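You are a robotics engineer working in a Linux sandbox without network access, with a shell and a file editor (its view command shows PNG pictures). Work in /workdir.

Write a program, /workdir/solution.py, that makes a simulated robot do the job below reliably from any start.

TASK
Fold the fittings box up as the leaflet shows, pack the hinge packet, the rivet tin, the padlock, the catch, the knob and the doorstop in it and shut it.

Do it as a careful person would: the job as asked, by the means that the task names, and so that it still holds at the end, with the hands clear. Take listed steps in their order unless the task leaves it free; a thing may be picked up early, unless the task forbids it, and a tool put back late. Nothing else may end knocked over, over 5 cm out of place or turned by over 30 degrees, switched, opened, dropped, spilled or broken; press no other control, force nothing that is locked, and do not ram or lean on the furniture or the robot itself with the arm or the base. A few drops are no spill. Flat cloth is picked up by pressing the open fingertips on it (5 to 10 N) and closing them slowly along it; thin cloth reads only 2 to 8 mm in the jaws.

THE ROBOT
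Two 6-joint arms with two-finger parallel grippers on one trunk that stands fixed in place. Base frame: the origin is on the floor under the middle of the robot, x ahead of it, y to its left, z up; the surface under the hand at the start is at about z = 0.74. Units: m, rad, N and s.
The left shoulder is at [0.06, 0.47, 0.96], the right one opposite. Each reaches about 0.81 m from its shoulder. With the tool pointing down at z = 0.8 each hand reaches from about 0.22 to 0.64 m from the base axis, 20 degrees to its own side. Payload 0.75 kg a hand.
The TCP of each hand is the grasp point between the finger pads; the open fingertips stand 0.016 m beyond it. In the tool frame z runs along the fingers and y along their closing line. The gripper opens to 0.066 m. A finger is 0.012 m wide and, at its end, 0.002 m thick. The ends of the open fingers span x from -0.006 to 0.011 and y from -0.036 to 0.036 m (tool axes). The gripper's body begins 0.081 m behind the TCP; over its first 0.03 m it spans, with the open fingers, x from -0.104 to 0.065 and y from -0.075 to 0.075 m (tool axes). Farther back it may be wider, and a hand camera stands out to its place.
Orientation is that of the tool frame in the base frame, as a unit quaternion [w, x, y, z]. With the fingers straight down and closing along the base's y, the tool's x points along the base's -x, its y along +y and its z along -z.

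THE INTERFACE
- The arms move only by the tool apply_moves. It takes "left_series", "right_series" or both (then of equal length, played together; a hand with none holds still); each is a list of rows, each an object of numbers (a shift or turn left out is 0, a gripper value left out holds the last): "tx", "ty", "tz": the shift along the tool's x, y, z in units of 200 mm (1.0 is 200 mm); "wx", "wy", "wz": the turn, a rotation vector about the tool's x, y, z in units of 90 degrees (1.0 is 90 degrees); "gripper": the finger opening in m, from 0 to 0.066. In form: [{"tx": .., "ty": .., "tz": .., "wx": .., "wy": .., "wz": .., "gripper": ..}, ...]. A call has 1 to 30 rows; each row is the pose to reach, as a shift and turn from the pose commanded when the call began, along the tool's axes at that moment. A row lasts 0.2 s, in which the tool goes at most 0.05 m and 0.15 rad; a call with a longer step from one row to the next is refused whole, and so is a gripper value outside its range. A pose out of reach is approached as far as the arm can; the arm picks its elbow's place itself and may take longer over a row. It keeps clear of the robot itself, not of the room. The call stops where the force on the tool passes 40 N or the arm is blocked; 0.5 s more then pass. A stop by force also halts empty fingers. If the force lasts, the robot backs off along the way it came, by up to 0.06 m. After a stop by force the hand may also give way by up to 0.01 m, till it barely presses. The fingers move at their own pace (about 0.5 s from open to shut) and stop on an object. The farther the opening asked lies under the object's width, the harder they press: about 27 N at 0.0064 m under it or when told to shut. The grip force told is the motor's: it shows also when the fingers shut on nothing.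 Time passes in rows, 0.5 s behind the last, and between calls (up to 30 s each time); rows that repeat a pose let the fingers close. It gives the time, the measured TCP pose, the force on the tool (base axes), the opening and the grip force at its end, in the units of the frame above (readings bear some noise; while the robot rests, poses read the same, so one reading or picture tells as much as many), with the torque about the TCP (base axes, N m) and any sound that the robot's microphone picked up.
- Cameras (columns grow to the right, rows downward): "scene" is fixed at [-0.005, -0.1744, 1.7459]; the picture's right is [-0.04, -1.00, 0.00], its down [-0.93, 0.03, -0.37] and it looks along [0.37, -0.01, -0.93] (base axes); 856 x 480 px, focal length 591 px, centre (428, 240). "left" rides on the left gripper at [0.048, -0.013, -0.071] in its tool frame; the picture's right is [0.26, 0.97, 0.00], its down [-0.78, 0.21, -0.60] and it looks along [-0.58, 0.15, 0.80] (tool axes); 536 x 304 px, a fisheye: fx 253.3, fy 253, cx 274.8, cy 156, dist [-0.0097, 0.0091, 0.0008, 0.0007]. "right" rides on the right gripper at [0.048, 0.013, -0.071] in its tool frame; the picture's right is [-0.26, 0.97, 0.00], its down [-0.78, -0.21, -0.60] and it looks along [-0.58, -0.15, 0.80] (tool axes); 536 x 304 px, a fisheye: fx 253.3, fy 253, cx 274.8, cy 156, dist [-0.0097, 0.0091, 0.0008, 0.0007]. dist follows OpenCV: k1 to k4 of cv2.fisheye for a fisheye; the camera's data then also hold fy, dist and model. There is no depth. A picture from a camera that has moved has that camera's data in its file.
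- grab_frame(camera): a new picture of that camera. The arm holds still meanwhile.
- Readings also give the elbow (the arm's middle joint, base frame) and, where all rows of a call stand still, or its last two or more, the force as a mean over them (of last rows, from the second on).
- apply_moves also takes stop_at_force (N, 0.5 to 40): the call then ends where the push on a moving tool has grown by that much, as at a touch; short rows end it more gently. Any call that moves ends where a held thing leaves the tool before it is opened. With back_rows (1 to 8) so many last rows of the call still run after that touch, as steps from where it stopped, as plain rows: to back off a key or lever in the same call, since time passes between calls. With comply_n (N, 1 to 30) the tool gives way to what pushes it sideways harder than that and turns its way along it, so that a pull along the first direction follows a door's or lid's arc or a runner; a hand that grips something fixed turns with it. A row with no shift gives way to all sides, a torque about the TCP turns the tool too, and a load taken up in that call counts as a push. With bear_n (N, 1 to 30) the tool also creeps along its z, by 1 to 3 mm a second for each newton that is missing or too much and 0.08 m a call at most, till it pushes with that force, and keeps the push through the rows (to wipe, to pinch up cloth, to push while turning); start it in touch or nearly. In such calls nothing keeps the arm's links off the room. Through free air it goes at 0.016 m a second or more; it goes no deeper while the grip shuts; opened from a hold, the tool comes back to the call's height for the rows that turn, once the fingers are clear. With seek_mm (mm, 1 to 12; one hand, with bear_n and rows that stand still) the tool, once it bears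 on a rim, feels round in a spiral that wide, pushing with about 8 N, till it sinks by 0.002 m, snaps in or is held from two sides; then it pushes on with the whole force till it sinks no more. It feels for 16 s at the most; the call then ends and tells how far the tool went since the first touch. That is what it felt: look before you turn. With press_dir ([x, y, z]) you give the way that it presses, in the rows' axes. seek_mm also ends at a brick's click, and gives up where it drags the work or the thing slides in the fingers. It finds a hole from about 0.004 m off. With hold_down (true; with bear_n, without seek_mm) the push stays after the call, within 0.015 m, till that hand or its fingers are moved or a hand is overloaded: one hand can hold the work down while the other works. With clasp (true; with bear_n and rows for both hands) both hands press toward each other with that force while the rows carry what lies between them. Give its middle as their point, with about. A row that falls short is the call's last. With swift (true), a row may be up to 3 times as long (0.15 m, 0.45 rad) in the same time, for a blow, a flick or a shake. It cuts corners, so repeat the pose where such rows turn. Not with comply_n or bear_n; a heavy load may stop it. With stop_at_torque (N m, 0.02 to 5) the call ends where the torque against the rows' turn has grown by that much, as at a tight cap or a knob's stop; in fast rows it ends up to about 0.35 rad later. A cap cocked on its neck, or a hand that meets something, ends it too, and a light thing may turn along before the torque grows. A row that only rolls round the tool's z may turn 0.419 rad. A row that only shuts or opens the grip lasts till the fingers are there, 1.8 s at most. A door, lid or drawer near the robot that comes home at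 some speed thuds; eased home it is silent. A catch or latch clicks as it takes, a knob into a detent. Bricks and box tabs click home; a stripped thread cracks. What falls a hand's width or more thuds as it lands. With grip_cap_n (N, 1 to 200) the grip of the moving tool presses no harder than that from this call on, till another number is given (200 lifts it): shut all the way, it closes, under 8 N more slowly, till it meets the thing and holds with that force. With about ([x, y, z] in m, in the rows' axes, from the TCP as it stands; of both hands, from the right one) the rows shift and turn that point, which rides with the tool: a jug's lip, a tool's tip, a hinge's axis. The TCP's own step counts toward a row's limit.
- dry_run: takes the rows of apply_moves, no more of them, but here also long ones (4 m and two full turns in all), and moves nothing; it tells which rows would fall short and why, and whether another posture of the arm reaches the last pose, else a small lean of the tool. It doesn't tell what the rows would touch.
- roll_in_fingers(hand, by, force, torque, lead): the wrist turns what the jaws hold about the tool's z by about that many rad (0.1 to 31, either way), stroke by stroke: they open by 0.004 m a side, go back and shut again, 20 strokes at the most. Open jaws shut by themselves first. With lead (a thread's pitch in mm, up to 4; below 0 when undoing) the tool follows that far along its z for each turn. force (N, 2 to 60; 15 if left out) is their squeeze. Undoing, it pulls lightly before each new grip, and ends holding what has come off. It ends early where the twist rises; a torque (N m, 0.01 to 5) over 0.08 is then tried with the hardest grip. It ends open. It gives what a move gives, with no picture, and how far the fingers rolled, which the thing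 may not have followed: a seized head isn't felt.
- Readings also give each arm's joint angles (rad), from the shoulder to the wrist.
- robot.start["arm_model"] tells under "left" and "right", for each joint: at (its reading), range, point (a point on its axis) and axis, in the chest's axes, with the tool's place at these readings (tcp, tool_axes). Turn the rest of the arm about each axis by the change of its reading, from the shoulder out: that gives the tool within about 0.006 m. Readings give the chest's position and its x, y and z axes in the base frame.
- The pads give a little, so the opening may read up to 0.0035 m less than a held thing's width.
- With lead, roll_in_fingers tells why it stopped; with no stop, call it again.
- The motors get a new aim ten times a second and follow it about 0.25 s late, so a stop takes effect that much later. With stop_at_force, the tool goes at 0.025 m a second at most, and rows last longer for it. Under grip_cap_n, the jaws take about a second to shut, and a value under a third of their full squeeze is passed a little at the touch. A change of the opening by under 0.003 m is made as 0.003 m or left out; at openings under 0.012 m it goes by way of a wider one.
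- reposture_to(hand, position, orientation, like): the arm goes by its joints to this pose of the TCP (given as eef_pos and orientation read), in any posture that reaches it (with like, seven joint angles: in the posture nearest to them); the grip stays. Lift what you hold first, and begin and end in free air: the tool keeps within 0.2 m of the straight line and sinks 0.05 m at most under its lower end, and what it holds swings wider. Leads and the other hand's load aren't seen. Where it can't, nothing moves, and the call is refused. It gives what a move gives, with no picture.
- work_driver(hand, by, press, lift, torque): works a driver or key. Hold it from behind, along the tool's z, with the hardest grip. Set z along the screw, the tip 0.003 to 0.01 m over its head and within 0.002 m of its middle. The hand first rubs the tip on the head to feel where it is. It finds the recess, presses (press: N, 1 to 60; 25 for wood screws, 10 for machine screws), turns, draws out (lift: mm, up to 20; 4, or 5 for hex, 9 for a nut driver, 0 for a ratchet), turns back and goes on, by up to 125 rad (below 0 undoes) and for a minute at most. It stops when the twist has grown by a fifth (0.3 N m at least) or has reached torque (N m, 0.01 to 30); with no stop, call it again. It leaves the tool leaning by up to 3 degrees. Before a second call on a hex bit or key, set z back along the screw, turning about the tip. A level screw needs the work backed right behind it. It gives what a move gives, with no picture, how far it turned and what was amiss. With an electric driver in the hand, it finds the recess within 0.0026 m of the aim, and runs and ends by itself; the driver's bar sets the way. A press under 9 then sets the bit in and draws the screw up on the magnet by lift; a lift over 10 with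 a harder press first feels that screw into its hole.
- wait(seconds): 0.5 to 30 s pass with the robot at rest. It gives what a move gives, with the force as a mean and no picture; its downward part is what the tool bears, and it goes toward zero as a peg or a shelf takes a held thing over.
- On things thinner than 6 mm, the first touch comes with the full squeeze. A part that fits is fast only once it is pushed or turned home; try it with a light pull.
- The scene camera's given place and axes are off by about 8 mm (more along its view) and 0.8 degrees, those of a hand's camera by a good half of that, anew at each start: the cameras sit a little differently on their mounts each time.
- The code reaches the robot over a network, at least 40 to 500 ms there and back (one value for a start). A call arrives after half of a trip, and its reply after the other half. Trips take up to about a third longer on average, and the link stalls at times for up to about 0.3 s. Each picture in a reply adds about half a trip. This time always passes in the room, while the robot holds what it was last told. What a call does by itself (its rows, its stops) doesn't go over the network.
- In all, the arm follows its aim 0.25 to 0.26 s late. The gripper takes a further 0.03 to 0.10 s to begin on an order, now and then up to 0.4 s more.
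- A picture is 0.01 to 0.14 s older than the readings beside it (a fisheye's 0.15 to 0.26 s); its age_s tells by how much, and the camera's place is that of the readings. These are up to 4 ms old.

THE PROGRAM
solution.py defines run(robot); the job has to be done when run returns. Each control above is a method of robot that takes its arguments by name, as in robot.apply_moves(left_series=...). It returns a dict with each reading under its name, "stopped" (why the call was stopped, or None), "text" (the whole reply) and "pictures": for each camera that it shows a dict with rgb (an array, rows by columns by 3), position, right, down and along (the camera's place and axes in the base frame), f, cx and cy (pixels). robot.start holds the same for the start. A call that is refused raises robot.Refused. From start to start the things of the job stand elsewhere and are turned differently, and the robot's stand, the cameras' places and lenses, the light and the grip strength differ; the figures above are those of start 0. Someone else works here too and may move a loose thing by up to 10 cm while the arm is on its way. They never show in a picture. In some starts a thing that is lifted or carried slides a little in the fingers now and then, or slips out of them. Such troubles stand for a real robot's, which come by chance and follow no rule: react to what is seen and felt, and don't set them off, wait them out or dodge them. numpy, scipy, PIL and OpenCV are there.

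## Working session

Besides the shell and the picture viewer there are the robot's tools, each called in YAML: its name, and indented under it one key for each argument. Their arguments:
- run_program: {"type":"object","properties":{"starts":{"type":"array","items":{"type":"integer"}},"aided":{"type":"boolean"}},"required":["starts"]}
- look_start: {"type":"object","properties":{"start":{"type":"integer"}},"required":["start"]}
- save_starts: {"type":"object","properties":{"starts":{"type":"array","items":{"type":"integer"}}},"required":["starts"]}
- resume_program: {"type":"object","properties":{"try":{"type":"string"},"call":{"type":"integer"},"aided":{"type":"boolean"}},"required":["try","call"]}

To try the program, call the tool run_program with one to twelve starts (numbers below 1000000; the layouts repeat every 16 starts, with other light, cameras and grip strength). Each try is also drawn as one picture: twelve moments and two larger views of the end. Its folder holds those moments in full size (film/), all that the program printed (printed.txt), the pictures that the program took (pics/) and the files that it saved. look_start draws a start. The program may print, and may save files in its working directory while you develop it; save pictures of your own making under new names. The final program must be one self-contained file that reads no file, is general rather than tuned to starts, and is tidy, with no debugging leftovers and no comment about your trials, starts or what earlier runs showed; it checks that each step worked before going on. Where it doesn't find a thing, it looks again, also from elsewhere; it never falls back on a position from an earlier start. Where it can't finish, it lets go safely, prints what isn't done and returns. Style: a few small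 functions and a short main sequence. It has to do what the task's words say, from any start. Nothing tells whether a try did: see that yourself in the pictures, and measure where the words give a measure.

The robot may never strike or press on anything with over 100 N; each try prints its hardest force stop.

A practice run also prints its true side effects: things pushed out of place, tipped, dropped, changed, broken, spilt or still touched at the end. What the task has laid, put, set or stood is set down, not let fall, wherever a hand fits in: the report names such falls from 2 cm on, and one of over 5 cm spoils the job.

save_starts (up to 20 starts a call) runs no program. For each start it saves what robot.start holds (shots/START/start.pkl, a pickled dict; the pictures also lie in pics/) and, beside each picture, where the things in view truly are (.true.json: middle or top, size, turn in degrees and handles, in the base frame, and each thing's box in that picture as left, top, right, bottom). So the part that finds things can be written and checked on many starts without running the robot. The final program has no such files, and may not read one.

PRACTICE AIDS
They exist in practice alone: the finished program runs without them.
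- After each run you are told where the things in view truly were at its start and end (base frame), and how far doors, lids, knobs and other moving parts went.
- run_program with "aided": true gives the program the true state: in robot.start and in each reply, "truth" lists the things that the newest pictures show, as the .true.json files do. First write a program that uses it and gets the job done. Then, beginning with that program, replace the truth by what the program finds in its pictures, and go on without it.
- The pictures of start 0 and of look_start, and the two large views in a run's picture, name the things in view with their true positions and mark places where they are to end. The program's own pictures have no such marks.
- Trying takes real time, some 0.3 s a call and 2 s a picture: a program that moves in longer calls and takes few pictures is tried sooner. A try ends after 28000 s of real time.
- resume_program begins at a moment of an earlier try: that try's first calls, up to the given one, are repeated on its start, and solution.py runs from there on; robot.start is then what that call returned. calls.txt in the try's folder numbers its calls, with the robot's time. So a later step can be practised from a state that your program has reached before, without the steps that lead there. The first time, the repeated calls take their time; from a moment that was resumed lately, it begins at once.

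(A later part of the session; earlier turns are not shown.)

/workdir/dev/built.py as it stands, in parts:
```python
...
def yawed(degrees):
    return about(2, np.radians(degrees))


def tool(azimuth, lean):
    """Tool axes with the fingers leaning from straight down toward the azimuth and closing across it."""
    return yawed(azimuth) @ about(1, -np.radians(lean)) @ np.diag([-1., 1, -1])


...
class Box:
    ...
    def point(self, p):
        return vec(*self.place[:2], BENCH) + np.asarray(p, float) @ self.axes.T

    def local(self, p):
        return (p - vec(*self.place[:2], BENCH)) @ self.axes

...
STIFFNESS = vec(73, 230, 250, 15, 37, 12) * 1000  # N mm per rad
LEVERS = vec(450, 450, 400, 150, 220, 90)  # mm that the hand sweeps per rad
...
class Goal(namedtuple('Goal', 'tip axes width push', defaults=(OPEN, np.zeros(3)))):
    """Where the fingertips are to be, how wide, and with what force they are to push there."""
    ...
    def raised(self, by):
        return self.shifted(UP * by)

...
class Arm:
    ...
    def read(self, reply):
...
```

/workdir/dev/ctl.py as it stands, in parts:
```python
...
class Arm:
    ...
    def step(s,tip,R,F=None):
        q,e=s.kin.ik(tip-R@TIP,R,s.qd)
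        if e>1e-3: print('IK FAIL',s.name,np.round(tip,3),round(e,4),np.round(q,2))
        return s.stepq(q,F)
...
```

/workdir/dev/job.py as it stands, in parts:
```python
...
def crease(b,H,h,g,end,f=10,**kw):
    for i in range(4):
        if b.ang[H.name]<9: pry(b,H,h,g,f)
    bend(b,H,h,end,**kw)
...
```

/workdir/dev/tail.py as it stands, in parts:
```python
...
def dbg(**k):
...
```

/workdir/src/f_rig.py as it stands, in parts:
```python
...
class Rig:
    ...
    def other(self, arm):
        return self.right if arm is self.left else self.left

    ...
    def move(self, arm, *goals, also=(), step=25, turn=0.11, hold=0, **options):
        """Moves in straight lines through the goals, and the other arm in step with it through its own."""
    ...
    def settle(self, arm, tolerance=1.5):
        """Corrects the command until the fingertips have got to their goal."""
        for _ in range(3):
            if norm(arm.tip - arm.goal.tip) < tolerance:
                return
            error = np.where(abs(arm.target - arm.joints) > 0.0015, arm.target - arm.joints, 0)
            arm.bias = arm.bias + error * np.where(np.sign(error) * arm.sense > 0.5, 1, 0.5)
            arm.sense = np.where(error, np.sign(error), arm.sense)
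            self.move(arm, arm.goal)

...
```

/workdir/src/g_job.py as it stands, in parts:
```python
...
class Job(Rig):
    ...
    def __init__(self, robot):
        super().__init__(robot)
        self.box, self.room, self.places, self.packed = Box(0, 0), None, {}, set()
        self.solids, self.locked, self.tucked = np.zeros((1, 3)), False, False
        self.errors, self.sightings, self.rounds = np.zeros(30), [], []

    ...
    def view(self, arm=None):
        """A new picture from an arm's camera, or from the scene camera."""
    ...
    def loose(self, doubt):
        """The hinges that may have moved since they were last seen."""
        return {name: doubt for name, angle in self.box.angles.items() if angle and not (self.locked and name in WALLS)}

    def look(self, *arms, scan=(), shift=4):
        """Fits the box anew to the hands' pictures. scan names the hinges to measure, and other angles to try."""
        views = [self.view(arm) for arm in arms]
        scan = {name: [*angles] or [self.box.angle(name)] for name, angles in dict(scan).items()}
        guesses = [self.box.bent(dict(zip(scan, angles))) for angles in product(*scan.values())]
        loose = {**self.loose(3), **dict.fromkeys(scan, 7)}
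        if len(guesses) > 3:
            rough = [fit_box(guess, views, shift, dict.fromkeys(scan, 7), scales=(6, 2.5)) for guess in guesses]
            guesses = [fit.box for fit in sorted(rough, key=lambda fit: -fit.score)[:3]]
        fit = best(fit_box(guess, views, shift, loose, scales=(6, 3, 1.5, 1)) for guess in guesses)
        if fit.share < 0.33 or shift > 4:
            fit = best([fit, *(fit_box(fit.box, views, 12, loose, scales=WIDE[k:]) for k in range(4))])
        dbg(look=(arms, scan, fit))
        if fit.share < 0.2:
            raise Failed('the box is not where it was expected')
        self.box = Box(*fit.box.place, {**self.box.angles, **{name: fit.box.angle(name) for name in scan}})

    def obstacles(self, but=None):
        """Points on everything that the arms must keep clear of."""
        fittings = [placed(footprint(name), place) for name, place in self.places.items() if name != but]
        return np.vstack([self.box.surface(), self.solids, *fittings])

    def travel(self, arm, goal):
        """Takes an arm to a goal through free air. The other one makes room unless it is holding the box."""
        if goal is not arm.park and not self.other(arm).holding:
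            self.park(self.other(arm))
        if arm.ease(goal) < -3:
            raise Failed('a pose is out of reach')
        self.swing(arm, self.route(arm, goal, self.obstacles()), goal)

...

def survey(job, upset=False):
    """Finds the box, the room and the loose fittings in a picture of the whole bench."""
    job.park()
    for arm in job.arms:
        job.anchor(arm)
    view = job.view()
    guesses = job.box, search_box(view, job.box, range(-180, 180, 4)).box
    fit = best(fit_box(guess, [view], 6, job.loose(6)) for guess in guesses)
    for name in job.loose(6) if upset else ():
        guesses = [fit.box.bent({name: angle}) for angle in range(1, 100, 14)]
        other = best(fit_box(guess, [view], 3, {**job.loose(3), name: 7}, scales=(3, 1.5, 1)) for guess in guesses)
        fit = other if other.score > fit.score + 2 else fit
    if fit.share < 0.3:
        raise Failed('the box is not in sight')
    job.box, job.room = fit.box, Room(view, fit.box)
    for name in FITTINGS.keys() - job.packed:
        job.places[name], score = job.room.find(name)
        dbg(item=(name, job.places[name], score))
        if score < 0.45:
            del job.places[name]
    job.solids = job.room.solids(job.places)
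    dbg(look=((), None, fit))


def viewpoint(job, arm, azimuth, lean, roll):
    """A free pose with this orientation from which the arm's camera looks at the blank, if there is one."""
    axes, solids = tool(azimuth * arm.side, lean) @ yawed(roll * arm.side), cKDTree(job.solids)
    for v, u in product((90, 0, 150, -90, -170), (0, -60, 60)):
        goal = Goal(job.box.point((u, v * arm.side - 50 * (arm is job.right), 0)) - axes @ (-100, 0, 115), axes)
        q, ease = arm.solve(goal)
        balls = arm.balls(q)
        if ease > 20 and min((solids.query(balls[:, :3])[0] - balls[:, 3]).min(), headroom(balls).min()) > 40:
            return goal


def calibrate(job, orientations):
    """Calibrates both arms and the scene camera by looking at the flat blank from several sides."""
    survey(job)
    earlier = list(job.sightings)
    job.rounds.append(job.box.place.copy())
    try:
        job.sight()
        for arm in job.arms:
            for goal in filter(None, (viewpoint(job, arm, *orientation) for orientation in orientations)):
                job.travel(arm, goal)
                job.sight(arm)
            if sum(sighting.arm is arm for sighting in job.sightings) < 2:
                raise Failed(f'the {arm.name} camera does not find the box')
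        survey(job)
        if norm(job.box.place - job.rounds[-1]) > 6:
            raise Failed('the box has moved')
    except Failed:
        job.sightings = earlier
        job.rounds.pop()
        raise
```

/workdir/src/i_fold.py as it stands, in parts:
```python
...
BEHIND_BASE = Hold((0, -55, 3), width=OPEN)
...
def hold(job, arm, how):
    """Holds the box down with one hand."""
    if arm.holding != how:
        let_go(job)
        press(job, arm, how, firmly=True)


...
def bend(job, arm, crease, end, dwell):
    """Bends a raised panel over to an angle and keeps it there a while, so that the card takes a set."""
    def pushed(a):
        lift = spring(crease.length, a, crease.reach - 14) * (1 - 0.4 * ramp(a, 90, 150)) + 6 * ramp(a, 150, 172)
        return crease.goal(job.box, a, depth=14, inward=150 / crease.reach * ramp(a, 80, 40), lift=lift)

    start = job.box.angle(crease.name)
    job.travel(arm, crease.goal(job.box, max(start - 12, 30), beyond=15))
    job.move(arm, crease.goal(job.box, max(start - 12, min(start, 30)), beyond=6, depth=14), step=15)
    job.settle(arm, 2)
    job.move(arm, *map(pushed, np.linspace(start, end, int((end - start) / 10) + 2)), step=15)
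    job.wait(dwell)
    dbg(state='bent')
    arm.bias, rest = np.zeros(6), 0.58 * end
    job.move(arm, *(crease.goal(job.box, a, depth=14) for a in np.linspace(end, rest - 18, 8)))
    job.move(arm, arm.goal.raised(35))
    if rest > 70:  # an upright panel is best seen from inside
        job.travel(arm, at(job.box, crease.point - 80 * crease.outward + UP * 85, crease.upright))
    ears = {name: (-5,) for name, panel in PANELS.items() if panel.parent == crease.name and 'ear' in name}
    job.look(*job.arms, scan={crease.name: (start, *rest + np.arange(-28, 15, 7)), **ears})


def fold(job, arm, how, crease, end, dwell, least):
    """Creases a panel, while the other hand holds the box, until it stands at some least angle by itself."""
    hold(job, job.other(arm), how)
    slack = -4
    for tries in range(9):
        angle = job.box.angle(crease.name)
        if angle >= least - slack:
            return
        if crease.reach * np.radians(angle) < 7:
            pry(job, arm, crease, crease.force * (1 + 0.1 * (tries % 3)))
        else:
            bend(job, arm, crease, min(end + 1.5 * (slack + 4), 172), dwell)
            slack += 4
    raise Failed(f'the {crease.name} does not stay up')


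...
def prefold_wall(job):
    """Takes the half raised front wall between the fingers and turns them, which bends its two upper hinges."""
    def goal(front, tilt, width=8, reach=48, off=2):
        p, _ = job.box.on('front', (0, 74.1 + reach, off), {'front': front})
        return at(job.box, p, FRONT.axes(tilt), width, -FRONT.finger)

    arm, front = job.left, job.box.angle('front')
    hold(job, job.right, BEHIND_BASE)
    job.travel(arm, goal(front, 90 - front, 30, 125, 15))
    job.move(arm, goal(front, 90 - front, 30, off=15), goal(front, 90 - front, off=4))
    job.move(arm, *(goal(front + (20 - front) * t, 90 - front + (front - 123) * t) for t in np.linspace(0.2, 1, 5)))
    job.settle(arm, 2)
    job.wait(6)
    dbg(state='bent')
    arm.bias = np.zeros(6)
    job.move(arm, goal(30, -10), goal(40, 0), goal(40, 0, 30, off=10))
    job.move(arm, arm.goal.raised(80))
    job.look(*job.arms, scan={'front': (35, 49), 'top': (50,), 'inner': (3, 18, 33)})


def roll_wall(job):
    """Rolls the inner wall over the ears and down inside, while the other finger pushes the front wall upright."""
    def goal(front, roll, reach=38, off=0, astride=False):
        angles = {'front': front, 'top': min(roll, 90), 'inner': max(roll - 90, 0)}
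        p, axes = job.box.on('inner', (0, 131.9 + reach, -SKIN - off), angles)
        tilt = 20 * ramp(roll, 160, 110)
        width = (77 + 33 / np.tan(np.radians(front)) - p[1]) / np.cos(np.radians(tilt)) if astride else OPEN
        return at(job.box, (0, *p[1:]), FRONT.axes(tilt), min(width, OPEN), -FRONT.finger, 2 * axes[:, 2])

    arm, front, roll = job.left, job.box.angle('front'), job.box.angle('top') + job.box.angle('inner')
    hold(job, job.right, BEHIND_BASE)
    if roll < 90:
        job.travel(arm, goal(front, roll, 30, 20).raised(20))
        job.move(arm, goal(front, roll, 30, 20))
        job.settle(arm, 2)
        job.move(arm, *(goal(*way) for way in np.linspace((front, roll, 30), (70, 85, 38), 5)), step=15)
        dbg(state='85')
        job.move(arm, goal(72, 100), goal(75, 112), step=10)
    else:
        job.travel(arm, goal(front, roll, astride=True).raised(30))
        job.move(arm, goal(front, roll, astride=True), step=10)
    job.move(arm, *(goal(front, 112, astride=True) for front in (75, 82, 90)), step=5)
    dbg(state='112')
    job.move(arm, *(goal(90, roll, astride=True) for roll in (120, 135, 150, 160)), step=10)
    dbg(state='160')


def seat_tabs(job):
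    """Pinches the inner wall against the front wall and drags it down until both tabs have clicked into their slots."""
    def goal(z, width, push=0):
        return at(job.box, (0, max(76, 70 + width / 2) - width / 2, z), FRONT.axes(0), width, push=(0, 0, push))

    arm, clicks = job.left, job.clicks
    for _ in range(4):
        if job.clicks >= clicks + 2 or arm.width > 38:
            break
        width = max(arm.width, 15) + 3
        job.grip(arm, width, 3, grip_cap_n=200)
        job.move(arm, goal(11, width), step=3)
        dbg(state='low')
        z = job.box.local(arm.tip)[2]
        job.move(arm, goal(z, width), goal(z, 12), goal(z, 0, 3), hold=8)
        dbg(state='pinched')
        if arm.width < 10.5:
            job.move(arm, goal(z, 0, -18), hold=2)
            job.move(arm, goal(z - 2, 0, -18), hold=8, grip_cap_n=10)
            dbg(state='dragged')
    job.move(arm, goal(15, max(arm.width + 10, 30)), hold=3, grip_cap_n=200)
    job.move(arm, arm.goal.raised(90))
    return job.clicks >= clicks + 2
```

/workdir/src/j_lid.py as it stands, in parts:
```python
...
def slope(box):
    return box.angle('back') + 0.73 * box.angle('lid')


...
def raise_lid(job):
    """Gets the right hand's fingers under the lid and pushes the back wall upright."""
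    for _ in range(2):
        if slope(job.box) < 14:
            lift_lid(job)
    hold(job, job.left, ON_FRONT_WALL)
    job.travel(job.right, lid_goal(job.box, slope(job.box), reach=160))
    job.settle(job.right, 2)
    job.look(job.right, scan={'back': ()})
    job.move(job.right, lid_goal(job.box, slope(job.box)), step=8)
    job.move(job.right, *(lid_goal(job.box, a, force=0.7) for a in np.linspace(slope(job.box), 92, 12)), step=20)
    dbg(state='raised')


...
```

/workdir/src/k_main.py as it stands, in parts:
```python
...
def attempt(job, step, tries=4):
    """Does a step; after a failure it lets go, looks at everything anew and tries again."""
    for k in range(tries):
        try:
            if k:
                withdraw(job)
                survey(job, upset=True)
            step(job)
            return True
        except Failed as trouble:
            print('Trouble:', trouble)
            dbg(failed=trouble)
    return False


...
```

View /workdir/runs/079_start3/film.png

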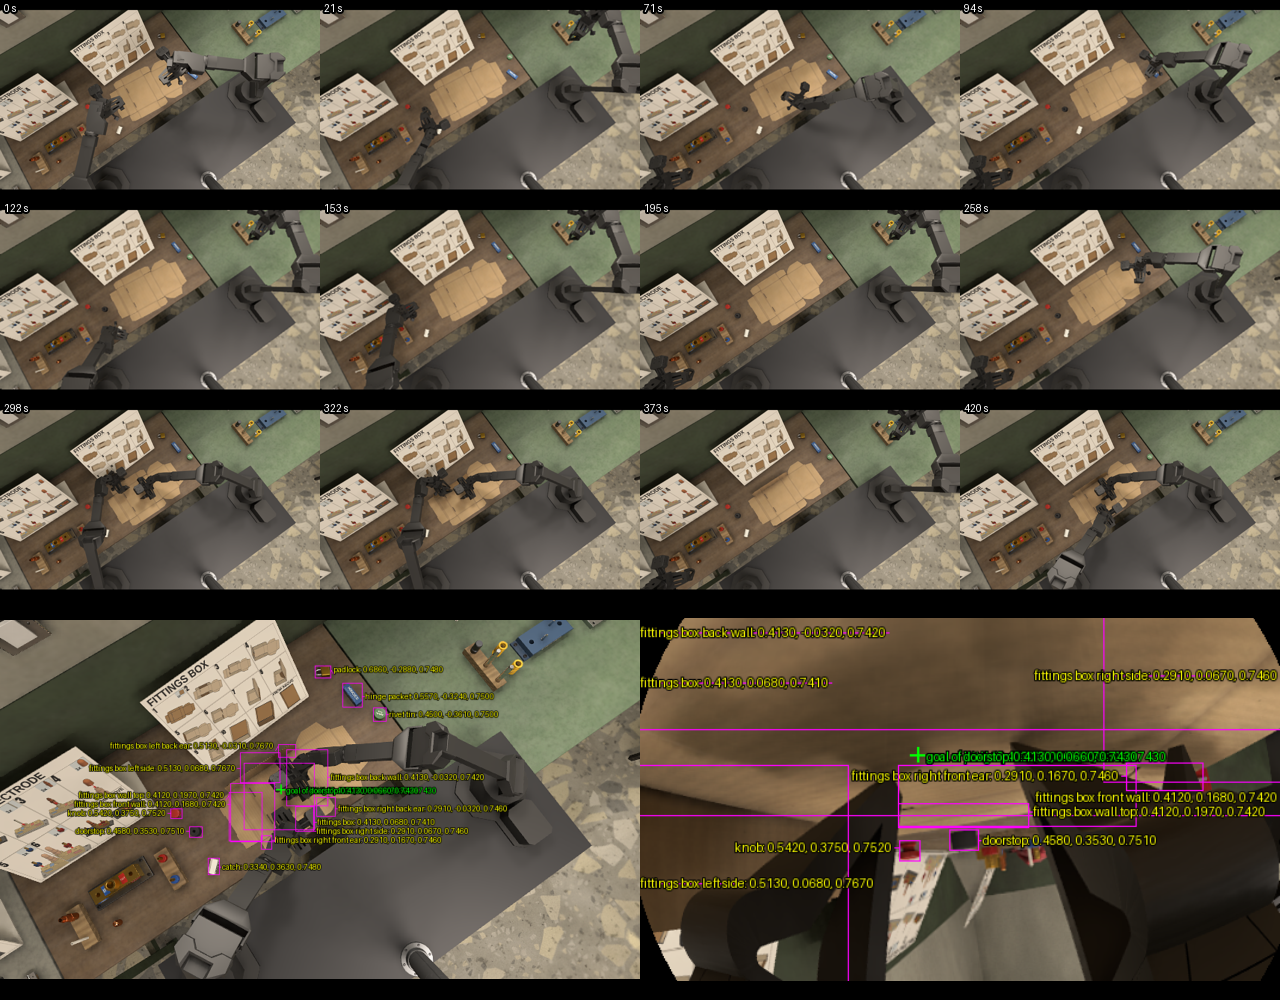

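```bash
cd /workdir && python3 - <<'E'
import re
def sub(f,a,b,n=1):
    s=open('src/'+f).read(); assert s.count(a)>=1,(f,a); assert n==0 or s.count(a)==n,(f,a,s.count(a)); open('src/'+f,'w').write(s.replace(a,b))
# settle: bounded
sub('f_rig.py',"""        \"\"\"Corrects the command until the fingertips have got to their goal.\"\"\"
""","""        \"\"\"Corrects the command, by a few newtons at most, until the fingertips have got to their goal.\"\"\"
        limit = 6 * LEVERS / STIFFNESS
""")
sub('f_rig.py',"arm.bias = arm.bias + error * np.where(np.sign(error) * arm.sense > 0.5, 1, 0.5)","arm.bias = np.clip(arm.bias + error * np.where(np.sign(error) * arm.sense > 0.5, 1, 0.5), -limit, limit)")
# bend
sub('i_fold.py',"""    job.move(arm, crease.goal(job.box, max(start - 12, min(start, 30)), beyond=6, depth=14), step=15)
    job.settle(arm, 2)
""","""    job.settle(arm, 2)
    job.move(arm, crease.goal(job.box, max(start - 12, min(start, 30)), beyond=6, depth=14), step=15)
""")
sub('i_fold.py',"""    slack = -4
    for tries in range(9):
        angle = job.box.angle(crease.name)
        if angle >= least - slack:
            return
""","""    job.unsure, bends = [crease.name], 0
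    for tries in range(10):
        angle = job.box.angle(crease.name)
        if angle >= least - 4 * max(bends - 1, 0):
            return
""")
sub('i_fold.py',"""            bend(job, arm, crease, min(end + 1.5 * (slack + 4), 172), dwell)
            slack += 4
""","""            bend(job, arm, crease, min(end + 6 * bends, 172), dwell)
            bends += 1
""")
sub('i_fold.py',"""    hold(job, job.other(arm), how)
    for _ in range(3):
        start = job.box.angle(name)""","""    hold(job, job.other(arm), how)
    job.unsure = [name]
    for _ in range(3):
        start = job.box.angle(name)""")
sub('i_fold.py',"""    hold(job, job.right, BEHIND_BASE)
""","""    hold(job, job.right, BEHIND_BASE)
    job.unsure = ['front', 'top', 'inner']
""",2)
sub('i_fold.py',"""        job.travel(arm, goal(front, roll, astride=True).raised(30))
        job.move(arm, goal(front, roll, astride=True), step=10)
    job.move(arm, *(goal(front, 112, astride=True) for front in (75, 82, 90)), step=5)
    dbg(state='112')
    job.move(arm, *(goal(90, roll, astride=True) for roll in (120, 135, 150, 160)), step=10)
""","""        job.travel(arm, goal(front, min(roll, 150), astride=True).raised(60))
        job.settle(arm, 2)
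        job.move(arm, goal(front, min(roll, 150), astride=True), step=10)
    roll = np.clip(roll, 112, 150)
    job.move(arm, *(goal(max(a, front), roll, astride=True) for a in (75, 82, 90)), step=5)
    dbg(state='112')
    job.move(arm, *(goal(90, max(a, roll), astride=True) for a in (120, 135, 150, 160)), step=10)
""")
sub('i_fold.py',"""    arm, clicks = job.left, job.clicks
    for _ in range(4):
        if job.clicks >= clicks + 2 or arm.width > 38:
            break
""","""    arm, clicks, slides = job.left, job.clicks, 0
    for _ in range(4):
        if job.clicks >= clicks + 2 or slides == 2 or arm.width > 38:
            break
""")
sub('i_fold.py',"""            job.move(arm, goal(z - 2, 0, -18), hold=8, grip_cap_n=10)
""","""            job.move(arm, goal(z - 2, 0, -18), hold=15, grip_cap_n=10)
            slides += job.box.local(arm.tip)[2] < z - 4
""")
sub('i_fold.py',"    return job.clicks >= clicks + 2","    return job.clicks >= clicks + 2 or slides == 2")
sub('i_fold.py','''"""Pinches the inner wall against the front wall and drags it down until both tabs have clicked into their slots."""''','''"""Pinches the inner wall against the front wall and drags it down till its tabs click or it goes no further."""''')
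sub('j_lid.py',"""    for _ in range(2):
        if slope(job.box) < 14:""","""    job.unsure = ['back', 'lid']
    for _ in range(2):
        if slope(job.box) < 14:""")
# look / fit / recover
sub('g_job.py',"self.solids, self.locked, self.tucked = np.zeros((1, 3)), False, False","self.solids, self.locked, self.unsure = np.zeros((1, 3)), False, []  # unsure: the hinges being worked on")
sub('g_job.py',"""    def look(self, *arms, scan=(), shift=4):
        \"\"\"Fits the box anew to the hands' pictures. scan names the hinges to measure, and other angles to try.\"\"\"
        views = [self.view(arm) for arm in arms]
""","""    def look(self, *arms, scan=(), shift=4, views=()):
        \"\"\"Fits the box anew to the hands' pictures. scan names the hinges to measure, and the angles to try.\"\"\"
        views = [*views, *map(self.view, arms)]
""")
sub('g_job.py',"def survey(job, upset=False):","def survey(job):")
sub('g_job.py',"""    for name in job.loose(6) if upset else ():
""","""    for name in job.unsure:
""")
sub('g_job.py',"""    axes, solids = tool(azimuth * arm.side, lean) @ yawed(roll * arm.side), cKDTree(job.solids)
    for v, u in product((90, 0, 150, -90, -170), (0, -60, 60)):
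        goal = Goal(job.box.point((u, v * arm.side - 50 * (arm is job.right), 0)) - axes @ (-100, 0, 115), axes)
""","""    axes, solids = tool(azimuth * arm.side, lean) @ yawed(roll * arm.side), cKDTree(job.obstacles())
    for z, v, u in product((0, 50), (90, 0, 150, -90, -170), (0, -60, 60)):
        goal = Goal(job.box.point((u, v * arm.side - 50 * (arm is job.right), z)) - axes @ (-100, 0, 115), axes)
""")
s=open('src/g_job.py').read()
s=s.rstrip('\n')+'''


def inspect(job):
    """Measures the hinges that were being worked on, from pictures taken all round."""
    views = [job.room.view]
    for arm, azimuth in product(job.arms, (-80, 0)):
        if goal := viewpoint(job, arm, azimuth, 10, 0):
            job.travel(arm, goal)
            views.append(job.view(arm))
    for name in job.unsure + job.unsure[:-1]:
        job.look(views=views, scan={name: (job.box.angle(name), *range(1, 112, 9))})
'''
open('src/g_job.py','w').write(s)
sub('k_main.py',"""                survey(job, upset=True)
            step(job)
""","""                survey(job)
                if job.unsure:
                    inspect(job)
            step(job)
            job.unsure = []
""")
E
sed -i 's/job.robot=robot; say(.restored.,f,k);/job.robot=robot; job.unsure=[]; say("restored",f,k);/' dev/tail.py
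echo 'def run(robot): devrun(robot,99,tries=3)' > dev/m1.py; python3 dev/build.py dev/m1.py && cd dev && python3 -c "import built"
```

```text
(no output)
```

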